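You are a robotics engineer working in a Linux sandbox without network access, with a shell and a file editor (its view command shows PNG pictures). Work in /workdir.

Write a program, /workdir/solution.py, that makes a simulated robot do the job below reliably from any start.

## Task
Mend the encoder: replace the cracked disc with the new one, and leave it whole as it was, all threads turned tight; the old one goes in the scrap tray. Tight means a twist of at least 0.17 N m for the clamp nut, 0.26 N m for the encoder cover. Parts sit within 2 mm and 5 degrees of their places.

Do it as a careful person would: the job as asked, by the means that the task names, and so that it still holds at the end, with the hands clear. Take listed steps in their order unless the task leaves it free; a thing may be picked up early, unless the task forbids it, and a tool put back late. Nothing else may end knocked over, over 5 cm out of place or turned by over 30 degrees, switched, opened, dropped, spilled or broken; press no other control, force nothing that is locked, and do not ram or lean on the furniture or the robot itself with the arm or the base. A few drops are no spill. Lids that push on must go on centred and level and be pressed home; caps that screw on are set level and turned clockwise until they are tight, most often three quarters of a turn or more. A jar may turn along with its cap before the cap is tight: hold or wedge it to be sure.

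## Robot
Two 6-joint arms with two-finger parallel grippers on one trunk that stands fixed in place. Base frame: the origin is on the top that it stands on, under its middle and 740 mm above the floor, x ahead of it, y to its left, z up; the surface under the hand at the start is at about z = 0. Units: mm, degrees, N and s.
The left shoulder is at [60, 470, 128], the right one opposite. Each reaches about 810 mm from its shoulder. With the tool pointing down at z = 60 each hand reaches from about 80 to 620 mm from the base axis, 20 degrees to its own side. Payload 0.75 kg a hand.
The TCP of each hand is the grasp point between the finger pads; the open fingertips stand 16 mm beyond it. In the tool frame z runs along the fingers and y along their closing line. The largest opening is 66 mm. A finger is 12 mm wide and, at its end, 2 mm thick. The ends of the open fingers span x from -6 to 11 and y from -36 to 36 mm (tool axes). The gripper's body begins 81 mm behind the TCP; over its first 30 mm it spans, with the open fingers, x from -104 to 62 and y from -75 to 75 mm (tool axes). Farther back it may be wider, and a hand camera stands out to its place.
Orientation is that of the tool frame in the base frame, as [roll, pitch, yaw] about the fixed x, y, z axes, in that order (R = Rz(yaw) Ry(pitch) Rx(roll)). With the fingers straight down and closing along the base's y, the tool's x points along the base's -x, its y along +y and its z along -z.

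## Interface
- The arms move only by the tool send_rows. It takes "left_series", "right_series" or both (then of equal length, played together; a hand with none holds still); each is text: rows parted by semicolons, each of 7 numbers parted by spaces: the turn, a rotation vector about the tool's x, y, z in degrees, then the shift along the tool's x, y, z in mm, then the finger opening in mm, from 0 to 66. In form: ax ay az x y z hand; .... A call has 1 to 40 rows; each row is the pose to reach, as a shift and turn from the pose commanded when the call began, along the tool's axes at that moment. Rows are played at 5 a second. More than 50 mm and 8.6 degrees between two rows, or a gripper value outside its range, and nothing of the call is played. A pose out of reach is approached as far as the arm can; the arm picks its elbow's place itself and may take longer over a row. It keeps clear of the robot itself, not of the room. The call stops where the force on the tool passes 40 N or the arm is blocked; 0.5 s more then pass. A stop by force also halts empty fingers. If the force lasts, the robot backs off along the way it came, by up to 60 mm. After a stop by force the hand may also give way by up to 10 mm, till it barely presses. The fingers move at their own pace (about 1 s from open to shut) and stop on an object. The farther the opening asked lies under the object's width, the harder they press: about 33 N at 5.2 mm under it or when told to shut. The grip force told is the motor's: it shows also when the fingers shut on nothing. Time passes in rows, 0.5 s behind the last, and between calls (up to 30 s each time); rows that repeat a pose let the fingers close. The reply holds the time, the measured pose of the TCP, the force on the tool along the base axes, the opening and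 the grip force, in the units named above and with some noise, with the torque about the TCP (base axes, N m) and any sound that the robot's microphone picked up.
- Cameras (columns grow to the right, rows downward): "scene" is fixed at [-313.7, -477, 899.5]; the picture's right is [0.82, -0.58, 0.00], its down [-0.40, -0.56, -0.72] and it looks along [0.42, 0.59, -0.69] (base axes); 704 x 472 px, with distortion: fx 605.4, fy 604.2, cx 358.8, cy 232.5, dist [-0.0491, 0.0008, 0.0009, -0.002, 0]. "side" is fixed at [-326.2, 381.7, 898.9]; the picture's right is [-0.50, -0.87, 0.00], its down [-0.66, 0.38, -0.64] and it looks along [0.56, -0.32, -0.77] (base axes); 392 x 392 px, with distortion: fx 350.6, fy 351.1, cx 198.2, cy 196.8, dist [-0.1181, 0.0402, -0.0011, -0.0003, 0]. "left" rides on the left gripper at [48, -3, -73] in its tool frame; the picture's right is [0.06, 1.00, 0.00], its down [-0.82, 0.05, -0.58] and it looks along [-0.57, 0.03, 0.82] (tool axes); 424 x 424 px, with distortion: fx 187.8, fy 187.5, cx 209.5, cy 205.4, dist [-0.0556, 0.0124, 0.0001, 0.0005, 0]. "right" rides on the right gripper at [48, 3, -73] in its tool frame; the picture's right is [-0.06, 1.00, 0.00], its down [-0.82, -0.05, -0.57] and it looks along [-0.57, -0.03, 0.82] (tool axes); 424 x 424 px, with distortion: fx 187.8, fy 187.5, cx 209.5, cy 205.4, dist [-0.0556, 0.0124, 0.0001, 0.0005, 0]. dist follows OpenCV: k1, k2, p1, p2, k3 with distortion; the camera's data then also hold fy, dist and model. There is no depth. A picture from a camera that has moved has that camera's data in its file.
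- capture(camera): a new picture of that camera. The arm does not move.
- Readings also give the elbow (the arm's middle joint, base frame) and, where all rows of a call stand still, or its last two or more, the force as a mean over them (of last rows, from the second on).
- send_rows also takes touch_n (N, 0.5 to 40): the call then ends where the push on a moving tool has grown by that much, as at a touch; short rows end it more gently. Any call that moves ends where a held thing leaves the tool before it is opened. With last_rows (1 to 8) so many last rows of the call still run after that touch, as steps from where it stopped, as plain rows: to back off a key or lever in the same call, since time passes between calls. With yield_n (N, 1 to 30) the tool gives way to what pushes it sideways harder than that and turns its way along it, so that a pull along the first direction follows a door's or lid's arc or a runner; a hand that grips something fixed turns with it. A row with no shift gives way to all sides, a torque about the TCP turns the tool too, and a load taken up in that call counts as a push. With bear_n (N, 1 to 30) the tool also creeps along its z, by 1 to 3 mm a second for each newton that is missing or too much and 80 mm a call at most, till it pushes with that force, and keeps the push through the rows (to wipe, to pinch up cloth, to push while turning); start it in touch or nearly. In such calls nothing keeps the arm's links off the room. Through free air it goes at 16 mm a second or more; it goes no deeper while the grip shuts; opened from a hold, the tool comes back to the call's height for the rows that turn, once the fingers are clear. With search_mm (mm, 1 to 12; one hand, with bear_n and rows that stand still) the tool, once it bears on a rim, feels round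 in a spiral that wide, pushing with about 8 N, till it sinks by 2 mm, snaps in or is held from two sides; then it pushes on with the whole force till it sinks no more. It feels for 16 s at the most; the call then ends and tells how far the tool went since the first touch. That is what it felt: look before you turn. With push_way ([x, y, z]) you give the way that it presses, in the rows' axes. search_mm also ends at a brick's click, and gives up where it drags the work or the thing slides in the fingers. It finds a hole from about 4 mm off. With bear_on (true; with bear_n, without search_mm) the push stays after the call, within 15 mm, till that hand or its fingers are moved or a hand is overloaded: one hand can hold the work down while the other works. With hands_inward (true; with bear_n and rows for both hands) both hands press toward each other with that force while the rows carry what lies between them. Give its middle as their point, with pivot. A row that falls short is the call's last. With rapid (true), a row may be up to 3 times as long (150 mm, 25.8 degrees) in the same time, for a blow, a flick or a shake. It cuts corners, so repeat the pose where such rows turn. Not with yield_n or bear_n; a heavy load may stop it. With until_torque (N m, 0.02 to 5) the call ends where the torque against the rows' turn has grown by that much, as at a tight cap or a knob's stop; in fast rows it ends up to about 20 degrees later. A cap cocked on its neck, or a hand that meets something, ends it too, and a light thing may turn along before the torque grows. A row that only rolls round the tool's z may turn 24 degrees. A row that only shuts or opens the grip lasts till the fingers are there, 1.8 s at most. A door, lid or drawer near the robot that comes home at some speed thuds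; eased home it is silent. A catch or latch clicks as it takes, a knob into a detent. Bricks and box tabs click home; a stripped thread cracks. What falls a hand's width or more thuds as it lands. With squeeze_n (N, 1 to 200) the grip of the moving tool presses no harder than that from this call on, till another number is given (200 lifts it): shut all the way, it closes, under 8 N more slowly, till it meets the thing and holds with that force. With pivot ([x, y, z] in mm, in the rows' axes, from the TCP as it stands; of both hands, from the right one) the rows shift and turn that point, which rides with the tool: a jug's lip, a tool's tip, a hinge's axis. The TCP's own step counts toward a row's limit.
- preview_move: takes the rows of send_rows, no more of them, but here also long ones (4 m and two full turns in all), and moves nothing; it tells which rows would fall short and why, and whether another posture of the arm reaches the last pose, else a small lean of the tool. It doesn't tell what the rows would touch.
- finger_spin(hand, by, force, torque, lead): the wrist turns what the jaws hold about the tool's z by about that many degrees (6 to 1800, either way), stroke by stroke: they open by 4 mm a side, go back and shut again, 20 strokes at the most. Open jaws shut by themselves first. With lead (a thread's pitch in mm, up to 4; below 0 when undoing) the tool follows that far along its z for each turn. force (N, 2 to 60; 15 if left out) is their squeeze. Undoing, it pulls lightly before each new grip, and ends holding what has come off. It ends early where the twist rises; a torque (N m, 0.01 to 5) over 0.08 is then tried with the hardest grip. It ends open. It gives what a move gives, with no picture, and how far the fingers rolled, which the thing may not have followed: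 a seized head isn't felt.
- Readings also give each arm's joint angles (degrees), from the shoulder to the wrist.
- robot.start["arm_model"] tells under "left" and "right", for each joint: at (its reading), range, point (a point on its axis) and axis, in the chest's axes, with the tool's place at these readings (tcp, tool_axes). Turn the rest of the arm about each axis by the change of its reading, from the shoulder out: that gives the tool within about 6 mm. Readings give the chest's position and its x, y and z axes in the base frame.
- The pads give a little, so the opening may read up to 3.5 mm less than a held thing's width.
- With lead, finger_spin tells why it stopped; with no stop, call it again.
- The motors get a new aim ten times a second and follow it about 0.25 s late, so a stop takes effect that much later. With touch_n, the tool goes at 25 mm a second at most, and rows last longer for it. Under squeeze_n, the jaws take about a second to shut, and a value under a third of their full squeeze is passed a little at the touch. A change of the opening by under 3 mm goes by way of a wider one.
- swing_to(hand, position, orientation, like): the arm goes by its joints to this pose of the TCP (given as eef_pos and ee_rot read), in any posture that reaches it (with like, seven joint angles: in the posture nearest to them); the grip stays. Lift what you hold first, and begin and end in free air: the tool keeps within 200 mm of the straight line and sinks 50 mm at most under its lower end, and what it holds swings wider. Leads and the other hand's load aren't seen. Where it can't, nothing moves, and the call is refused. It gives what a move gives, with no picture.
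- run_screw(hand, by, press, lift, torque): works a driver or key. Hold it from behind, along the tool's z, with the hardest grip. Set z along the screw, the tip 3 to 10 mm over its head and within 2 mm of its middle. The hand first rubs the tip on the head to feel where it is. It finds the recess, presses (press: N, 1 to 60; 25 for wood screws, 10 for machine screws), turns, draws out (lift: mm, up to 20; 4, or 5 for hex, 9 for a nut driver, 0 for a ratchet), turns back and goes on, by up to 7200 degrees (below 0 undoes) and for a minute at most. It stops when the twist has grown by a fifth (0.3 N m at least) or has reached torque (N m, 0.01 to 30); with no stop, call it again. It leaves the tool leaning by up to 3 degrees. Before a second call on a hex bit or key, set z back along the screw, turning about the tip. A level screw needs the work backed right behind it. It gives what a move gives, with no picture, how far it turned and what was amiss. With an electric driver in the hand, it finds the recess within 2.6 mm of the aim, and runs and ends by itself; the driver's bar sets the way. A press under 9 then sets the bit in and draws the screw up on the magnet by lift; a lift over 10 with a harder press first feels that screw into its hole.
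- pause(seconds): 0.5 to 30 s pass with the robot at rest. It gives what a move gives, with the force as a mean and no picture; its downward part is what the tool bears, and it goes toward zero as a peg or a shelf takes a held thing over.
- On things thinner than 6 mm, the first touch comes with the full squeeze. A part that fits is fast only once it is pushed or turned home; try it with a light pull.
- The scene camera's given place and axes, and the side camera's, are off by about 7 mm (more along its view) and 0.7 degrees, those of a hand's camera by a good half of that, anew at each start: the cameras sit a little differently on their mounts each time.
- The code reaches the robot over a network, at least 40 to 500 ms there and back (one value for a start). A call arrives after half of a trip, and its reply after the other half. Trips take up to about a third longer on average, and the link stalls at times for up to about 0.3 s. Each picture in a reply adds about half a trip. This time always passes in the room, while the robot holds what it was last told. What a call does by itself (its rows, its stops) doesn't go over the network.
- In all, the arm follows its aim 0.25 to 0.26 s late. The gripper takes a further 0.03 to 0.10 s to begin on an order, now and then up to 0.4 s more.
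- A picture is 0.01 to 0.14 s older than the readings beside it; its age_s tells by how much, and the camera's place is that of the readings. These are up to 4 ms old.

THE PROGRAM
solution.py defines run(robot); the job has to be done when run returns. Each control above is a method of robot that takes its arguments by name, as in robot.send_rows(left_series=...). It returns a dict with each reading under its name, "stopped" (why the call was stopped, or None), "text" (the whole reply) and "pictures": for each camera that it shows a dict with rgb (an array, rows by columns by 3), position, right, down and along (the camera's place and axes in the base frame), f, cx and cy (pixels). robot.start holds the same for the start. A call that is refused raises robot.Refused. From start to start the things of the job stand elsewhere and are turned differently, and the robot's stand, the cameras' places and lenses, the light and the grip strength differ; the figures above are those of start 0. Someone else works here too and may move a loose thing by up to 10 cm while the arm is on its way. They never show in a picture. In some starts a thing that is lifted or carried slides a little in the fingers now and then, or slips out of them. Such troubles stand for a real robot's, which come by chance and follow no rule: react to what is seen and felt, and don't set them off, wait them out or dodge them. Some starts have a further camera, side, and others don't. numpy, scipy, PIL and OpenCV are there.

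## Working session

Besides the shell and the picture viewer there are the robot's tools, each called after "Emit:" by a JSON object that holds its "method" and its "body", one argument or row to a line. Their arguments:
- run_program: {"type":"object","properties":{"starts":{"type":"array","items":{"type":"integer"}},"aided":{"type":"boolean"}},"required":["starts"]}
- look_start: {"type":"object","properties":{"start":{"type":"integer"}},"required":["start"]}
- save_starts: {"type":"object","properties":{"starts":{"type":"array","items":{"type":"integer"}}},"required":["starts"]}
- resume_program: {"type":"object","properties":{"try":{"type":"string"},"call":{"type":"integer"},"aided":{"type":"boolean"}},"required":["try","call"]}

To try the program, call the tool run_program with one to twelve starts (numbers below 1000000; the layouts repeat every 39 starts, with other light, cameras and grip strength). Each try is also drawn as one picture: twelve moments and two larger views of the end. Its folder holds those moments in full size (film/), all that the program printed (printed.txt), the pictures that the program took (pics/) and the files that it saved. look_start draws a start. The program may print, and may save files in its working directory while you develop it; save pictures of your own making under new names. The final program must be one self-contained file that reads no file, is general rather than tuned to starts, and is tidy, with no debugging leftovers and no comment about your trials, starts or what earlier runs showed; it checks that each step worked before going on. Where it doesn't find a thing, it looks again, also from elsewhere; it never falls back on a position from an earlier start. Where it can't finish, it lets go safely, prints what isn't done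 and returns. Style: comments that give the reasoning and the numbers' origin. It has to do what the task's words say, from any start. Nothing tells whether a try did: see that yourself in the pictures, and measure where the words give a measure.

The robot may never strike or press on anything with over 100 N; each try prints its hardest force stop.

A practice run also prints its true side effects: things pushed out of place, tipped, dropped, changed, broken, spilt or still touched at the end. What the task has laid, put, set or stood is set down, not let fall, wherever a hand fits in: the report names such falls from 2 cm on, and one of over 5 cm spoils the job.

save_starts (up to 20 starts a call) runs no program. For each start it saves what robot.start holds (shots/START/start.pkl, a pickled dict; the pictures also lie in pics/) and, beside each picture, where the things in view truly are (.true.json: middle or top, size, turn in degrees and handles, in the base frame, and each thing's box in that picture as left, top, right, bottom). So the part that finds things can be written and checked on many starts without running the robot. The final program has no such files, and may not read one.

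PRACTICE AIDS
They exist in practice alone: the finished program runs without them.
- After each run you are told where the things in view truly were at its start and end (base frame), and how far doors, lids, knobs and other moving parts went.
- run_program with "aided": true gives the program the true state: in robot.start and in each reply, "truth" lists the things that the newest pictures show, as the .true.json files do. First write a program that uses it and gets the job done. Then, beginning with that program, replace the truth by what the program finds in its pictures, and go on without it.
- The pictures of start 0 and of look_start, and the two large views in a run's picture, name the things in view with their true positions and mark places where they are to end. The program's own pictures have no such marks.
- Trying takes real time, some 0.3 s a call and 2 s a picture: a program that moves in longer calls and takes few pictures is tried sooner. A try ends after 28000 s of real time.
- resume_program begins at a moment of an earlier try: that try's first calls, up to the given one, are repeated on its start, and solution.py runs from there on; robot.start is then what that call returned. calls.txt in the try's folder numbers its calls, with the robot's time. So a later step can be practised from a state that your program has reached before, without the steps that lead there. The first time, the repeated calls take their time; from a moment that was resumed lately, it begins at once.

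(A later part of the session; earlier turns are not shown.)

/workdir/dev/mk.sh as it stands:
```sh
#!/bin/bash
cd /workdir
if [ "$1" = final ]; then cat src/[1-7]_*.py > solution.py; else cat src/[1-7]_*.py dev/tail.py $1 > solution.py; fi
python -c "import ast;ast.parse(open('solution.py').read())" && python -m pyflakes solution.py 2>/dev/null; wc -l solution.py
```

```bash
cd /workdir; ls runs | tail -3; diff -rq src dev/src_051; for r in runs/055_*; do echo -n "$r: $(grep -c -i "crack[^e]\|thud\|sound" $r/log.txt) "; done; echo; cat src/3_vision.py src/4_table.py
```

```text
055_start321
055_start322
055_start323
Files src/7_job.py and dev/src_051/7_job.py differ
runs/055_start312: 0 runs/055_start313: 0 runs/055_start314: 0 runs/055_start315: 0 runs/055_start316: 0 runs/055_start317: 0 runs/055_start318: 0 runs/055_start319: 0 runs/055_start320: 0 runs/055_start321: 0 runs/055_start322: 0 runs/055_start323: 0 
# ------------------------------------------------------ poses from pictures

class View:
    """A picture with its camera. `pose` is the camera's, and may be bettered."""

    def __init__(self, picture):
        rgb = np.asarray(picture["rgb"], np.float32)
        # The exposure differs, so the bulk of the picture is brought to one level.
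        self.rgb = rgb * (150 / max(float(np.percentile(rgb.mean(2), 65)), 30))
        self.layers = [cv2.GaussianBlur(layer, (0, 0), 0.6) for layer in
                       (self.rgb.mean(2), self.rgb[..., 0] - self.rgb[..., 2])]
        self.focal = np.array([picture["f"], picture.get("fy", picture["f"])])
        self.centre = np.array([picture["cx"], picture["cy"]])
        self.dist = picture.get("dist", (0, 0, 0, 0, 0))
        axes = np.array([picture["right"], picture["down"], picture["along"]]).T
        self.pose = pose(picture["position"], Rotation.from_matrix(axes).as_matrix())
        self.open = np.zeros(rgb.shape[:2], np.float32)  # 1 where the room shows
        self.open[3:-3, 3:-3] = 1

    def project(self, points):
        local = (points - self.pose[:3, 3]) @ self.pose[:3, :3]
        # Far outside the picture the lens formula folds back, hence the clip.
        x, y = (np.clip(local[..., k] / np.maximum(local[..., 2], 1e-3), -2, 2) for k in (0, 1))
        k1, k2, p1, p2, k3 = self.dist
        r2 = x * x + y * y
        scale = 1 + r2 * (k1 + r2 * (k2 + r2 * k3))
        return np.stack([x * scale + 2 * p1 * x * y + p2 * (r2 + 2 * x * x),
                         y * scale + p1 * (r2 + 2 * y * y) + 2 * p2 * x * y],
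                        -1) * self.focal + self.centre

    def pixel_size(self, frame):
        return norm(frame[:3, 3] - self.pose[:3, 3]) / self.focal[0]

    def mask(self, shape, frame):
        """Blank out what a round thing hides."""
        circle = rotation(np.outer(np.arange(0, 360, 15), (0, 0, 1)))[:, :, 0]
        for radius, foot, top in shape.solids:
            ends = np.vstack([(radius + 2) * circle + (0, 0, z) for z in (foot, top)])
            pixels = np.int32(self.project(apply(frame, ends)))
            cv2.fillConvexPoly(self.open, cv2.convexHull(pixels), 0)

    def mask_fingers(self, tool, opening):
        """Blank out a wedge from each fingertip to the picture's border."""
        for corners in finger_corners(opening):
            wedge = self.project(apply(tool, corners))
            wedge[0] += 20 * (wedge[0] - wedge[1])
            wedge[4] += 20 * (wedge[4] - wedge[3])
            wedge = [np.round(wedge).astype(np.int32)]
            cv2.fillPoly(self.open, wedge, 0)
            cv2.polylines(self.open, wedge, True, 0, 6)


def sample(image, pixels):
    """The image at an array of pixels, which OpenCV takes in rows of limited length."""
    count = pixels.size // 2
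    rows = np.resize(np.float32(pixels), (count // 256 + 1, 256, 2))
    values = cv2.remap(image, rows, None, cv2.INTER_LINEAR, borderMode=cv2.BORDER_REPLICATE)
    return values.reshape(-1, *image.shape[2:])[:count].reshape(pixels.shape[:-1] + image.shape[2:])


def sample_layers(view, edges, pixels):
    """Each edge point's own layer at its pixels (points x ... x 2)."""
    values = np.zeros(pixels.shape[:-1])
    for number, layer in enumerate(view.layers):
        own = edges[:, 9] == number
        if own.any():
            values[own] = sample(layer, pixels[own])
    return values


def signed(fall, edges):
    return np.where(edges[:, 10:] == 0, abs(fall), fall * edges[:, 10:])


def seen_edges(view, shape, frame, covered_by, gap):
    """The outline in sight, `gap` pixels apart, with its pixels and normals."""
    eye = view.pose[:3, 3]
    edges = shape.outline(apply(inv(frame), eye), gap * view.pixel_size(frame))
    for other, at in covered_by:
        edges = edges[~other.hides(apply(inv(at) @ frame, edges[:, :3]), apply(inv(at), eye), 1.5)]
    pixels, along, outward = (view.project(apply(frame, edges[:, :3] + nudge))
                              for nudge in (0, 0.1 * edges[:, 3:6], 0.1 * edges[:, 6:9]))
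    normals = unit(along - pixels)[:, ::-1] * (1, -1)
    normals[((outward - pixels) * normals).sum(1) < 0] *= -1
    return edges, pixels, normals


def scan(view, shape, frame, span, axes, covered_by):
    """Shift the shape over a grid of +-span along axes, to where most edges show."""
    edges, _, normals = seen_edges(view, shape, frame, covered_by, 5)
    if len(edges) < 8:
        return frame
    # Steps of 1.3 pixels cannot jump an edge; a shift along z shows less.
    steps = 1.3 * view.pixel_size(frame) * np.array([1, 1, 2.5])
    lines = [step * np.arange(-(far // step), far // step + 1) for far, step in zip(span, steps)]
    shifts = np.stack(np.meshgrid(*lines), -1).reshape(-1, 3) @ axes.T
    pixels = view.project(apply(frame, edges[:, :3])[:, None] + shifts)
    across = 1.5 * normals[:, None]
    fall = np.maximum(signed(sample_layers(view, edges, pixels - across)
                             - sample_layers(view, edges, pixels + across), edges), 0)
    # Each point's say levels off, so a few hard edges don't outvote the rest.
    score = (fall / (fall + 25) * sample(view.open, pixels)).sum(0)
    return shift(*shifts[score.argmax()]) @ frame


def nearest_edges(view, edges, pixels, normals, reach):
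    """How far along its normal each point finds an edge, and how strong a one."""
    offsets = np.arange(-reach - 1.5, reach + 1.6, 0.5)
    # Averaging along the edge blurs the disc's slits into one dark band.
    beside = np.array([-1.5, -0.5, 0.5, 1.5])[:, None] * (normals[:, ::-1] * (1, -1))[:, None]
    lines = pixels[:, None] + offsets[:, None] * normals[:, None]
    profile = sample_layers(view, edges, lines[:, :, None] + beside[:, None]).mean(2)
    fall = signed(profile[:, :-4] - profile[:, 4:], edges)
    before, here, after, offsets = fall[:, :-2], fall[:, 1:-1], fall[:, 2:], offsets[3:-3]
    strength = np.where((here >= before) & (here > after), np.maximum(here, 0), 0)
    best = np.arange(len(edges)), (strength ** 0.5 * (1 - 0.4 * (offsets / reach) ** 2)).argmax(1)
    # The top of the parabola through three samples gives fractions of a pixel.
    fine = 0.25 * (before - after) / np.minimum(before - 2 * here + after, -1e-6)
    return offsets[best[1]] + np.clip(fine[best], -0.25, 0.25), strength[best]


def refine(view, shape, frame, expected, doubt, axes, covered_by):
    """Pull the outline onto the picture's edges, held to the expected pose.

    Returns the pose, and the share of the outline that then lies on an edge.
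    """
    hold = np.array(doubt, float) ** -2
    for reach in 4, 3, 2, 2, 1.5:
        edges, pixels, normals = seen_edges(view, shape, frame, covered_by, 2.4)
        shown = sample(view.open, pixels) > 0.5 if len(edges) else np.zeros(0, bool)
        if shown.sum() < 20:
            return frame, 0.0
        edges, pixels, normals = edges[shown], pixels[shown], normals[shown]
        offsets, strength = nearest_edges(view, edges, pixels, normals, reach)
        found = pixels + offsets[:, None] * normals
        for step in range(4):
            points = apply(frame, edges[:, :3])
            pixels = view.project(points)
            miss = ((found - pixels) * normals).sum(1)
            by_shift = np.stack([((view.project(points + 0.1 * axis) - pixels) * normals).sum(1)
                                 for axis in axes.T], 1) / 0.1
            by_turn = np.radians(np.cross((points - frame[:3, 3]) @ axes, by_shift))
            slope = np.c_[by_shift, by_turn]
            # Faint edges may be grain, and far ones some other thing's.
            tolerance = max(0.4, 0.3 * reach * 0.8 ** step)
            weight = 2 * np.clip((strength - 5) / 25, 0, 1) / (1 + (miss / tolerance) ** 2) ** 2
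            astray = np.r_[(expected[:3, 3] - frame[:3, 3]) @ axes,
                           rotvec(expected[:3, :3] @ frame[:3, :3].T) @ axes]
            change = np.linalg.solve(slope.T @ (slope * weight[:, None]) + np.diag(hold),
                                     slope.T @ (weight * miss) + hold * astray)
            frame = pose(frame[:3, 3] + axes @ change[:3],
                         rotation(axes @ change[3:]) @ frame[:3, :3])
    return frame, float(np.mean((abs(miss) < 0.8) & (strength > 8)))


def locate(view, shape, guesses, span, doubt, axes=np.eye(3), covered_by=()):
    """The best fit from any of the guesses, the first being the expected pose.

    `span` is how far to search and `doubt` how unsure that pose is (three
    shifts, three turns), both along `axes`. Returns the pose and its match.
    """
    return max((refine(view, shape, scan(view, shape, guess, span, axes, covered_by),
                       guesses[0], doubt, axes, covered_by) for guess in guesses),
               key=lambda fit: fit[1])


def is_red(r, g, b):
    """The tray. Orange, brass and brown have more green than blue."""
    return (r > 1.7 * g + 10) & (g - b < 0.15 * (r - b))


def is_blue(r, g, b):
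    return b > 1.35 * r + 15


def looks_warm(view, part, frame):
    """Whether rings on the part are coloured. Glare may bleach the nut's face, but not its bore."""
    radii, z = (part.width * np.array([0.1, 0.35]), part.waist) if part.threaded else ([17], 3)
    pixels = view.project(np.array([apply(frame @ turn(z=angle), (radius, 0, z))
                                    for radius in radii for angle in range(0, 360, 10)]))
    light, warm = (sample(layer, pixels) for layer in view.layers)
    warm[is_red(*sample(view.rgb, pixels).T)] = 0
    return np.percentile(warm / (light + 10), 85) > 0.42


# ----------------------------------------------------- the table from above

CELL = 2.0  # of a map that covers the left arm's reach
GRID = np.stack(np.meshgrid(np.arange(-120, 500, CELL), np.arange(-260, 540, CELL)), -1)
LEAFLET_WIDTH = 420  # an A3 sheet, which leans back by half its height


def from_above(view, image, height):
    """The image laid onto the map at this height, and where that is seen."""
    pixels = view.project(np.dstack([GRID, np.full(GRID.shape[:2], height)]))
    return sample(image, pixels), sample(view.open, pixels) > 0.99


def edge_field(view, layer, height):
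    """On the map, the way in which a layer rises; about 1 long at any edge."""
    flat, seen = from_above(view, view.layers[layer], height)
    slope = np.dstack([cv2.Sobel(flat, -1, 1, 0), cv2.Sobel(flat, -1, 0, 1)]) / 8
    return slope * seen[..., None] / (norm(slope, axis=2, keepdims=True) + 6), seen


def offsets_within(radius):
    """The offsets (mm) of the cells of a filter that reaches this far."""
    line = CELL * np.arange(-(radius // CELL), radius // CELL + 1)
    return np.stack(np.meshgrid(line, line), -1)


def correlate(image, kernel):
    return cv2.filter2D(np.float32(image), -1, np.float32(kernel), borderType=cv2.BORDER_CONSTANT)


def peaks(score, count):
    """The best places on a map, 30 mm or more apart, as (score, place)."""
    score, found = score.copy(), []
    for _ in range(count):
        best = np.unravel_index(score.argmax(), score.shape)
        found.append((score[best], GRID[best]))
        score[norm(GRID - GRID[best], axis=2) < 30] = -np.inf
    return found


def ring_votes(view, shape, table):
    """For each cell, how well the shape's rings show if it stands there."""
    votes = 0
    for radius, z, layer, sign in shape.rings:
        if sign and z > 0:  # a ring on its very foot is hidden from above
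            field, _ = edge_field(view, layer, table + z)
            offsets = offsets_within(radius + 4)
            ring = np.exp(-((norm(offsets, axis=2) - radius) / CELL) ** 2)
            kernel = -sign * unit(offsets) * (ring / ring.sum())[..., None]
            votes += sum(correlate(field[..., k], kernel[..., k]) for k in (0, 1))
    return votes / sum(z > 0 for _, z, *_ in shape.rings)


def find_leaflet(views, table):
    """The middle of the leaflet's foot, x away from the robot; None if unseen.

    Its foot is the one long edge on the table with white on the far side.
    """
    fields, seen = zip(*(edge_field(view, LIGHT, table) for view in views))
    field = sum(fields) / np.maximum(sum(seen), 1)[..., None]
    offsets, lines = offsets_within(LEAFLET_WIDTH / 2), []
    for angle in np.arange(-40, 41, 1.5):
        axes = rotation((0, 0, angle))[:2, :2]
        line = np.exp(-(offsets @ axes[:, 0] / 4) ** 2)
        score, place = peaks(correlate(field @ axes[:, 0], line / line.sum())
                             * (GRID[..., 0] > 100), 1)[0]
        lines.append((score, shift(*place, table) @ turn(z=angle)))
    score, foot = max(lines, key=lambda line: line[0])
    return foot if score > 0.12 else None


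def find_colour(views, test, height, radius):
    """The middle of the round patch that passes a colour test, or None."""
    total = count = 0
    for view in views:
        rgb, seen = from_above(view, view.rgb, height)
        total, count = total + seen * np.where(test(*rgb.transpose(2, 0, 1)), 1, -1), count + seen
    # The colour counts for within the radius and against around it, so that the
    # rim decides when the middle is hidden. Hidden cells have no say.
    distance = norm(offsets_within(1.6 * radius), axis=2) / radius
    inner = np.clip(4 * (1 - distance), 0, 1)
    outer = np.clip(4 * (distance - 1), 0, 1) * (distance < 1.6)
    vote = total / np.maximum(count, 1)
    filled = correlate(np.maximum(vote, 0), inner / inner.sum())
    scores = np.where(filled > 0.15, correlate(vote, inner - 0.5 * outer), -np.inf)
    score, place = peaks(scores, 1)[0]
    return place if np.isfinite(score) else None


def bare_table(views, table):
    """The cells that some view shows as plain grey, with no edge on them."""
    bare = np.zeros(GRID.shape[:2], bool)
    for view in views:
        rgb, seen = from_above(view, cv2.GaussianBlur(view.rgb, (0, 0), 1), table)
        light = rgb.mean(2) + 1
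        slope = np.hypot(cv2.Sobel(light, -1, 1, 0), cv2.Sobel(light, -1, 0, 1)) / 8
        plain = seen & (slope < 0.025 * light)
        tint = rgb / light[..., None]
        # The light colours the grey: take it from the palest plain cells.
        paleness = norm(tint - 1, axis=2)
        grey = plain & (paleness <= np.percentile(paleness[plain], 30))
        bare |= (plain & (norm(tint - np.median(tint[grey], 0), axis=2) < 0.1)
                 & (light > 0.55 * np.median(light[grey])))
    return bare
```

```bash
cd /workdir; cp -r src dev/src_055; dev/mk.sh final; cp solution.py dev/solution_056.py; md5sum solution.py; grep -n "open(\|pickle\|truth\|import \|print(" solution.py | grep -v "arm.open(\|self.open(\|def open" ; awk 'length>100' solution.py | wc -l; grep -n -i "#.*\b\(start [0-9]\|trial\|run [0-9]\|tried\|earlier\|debug\|TODO\)" solution.py
```

```text
1673 solution.py
2f270dece76b8a00abcc974bf14118b5  solution.py
14:from dataclasses import dataclass, replace
15:from itertools import product
17:import cv2
18:import numpy as np
19:from numpy.linalg import inv, norm
20:from scipy.optimize import least_squares
21:from scipy.spatial.transform import Rotation
1608:            print(f"The {part.name} is turned to {twist:.2f} N m.")
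1648:                print(f"Mishap: {trouble}.")
1673:    print(f"Not done: {', '.join(step[0] for step in steps)}." if steps else "Done.")
0
903:SURE_MATCH = 0.85  # no other pose need be tried
```

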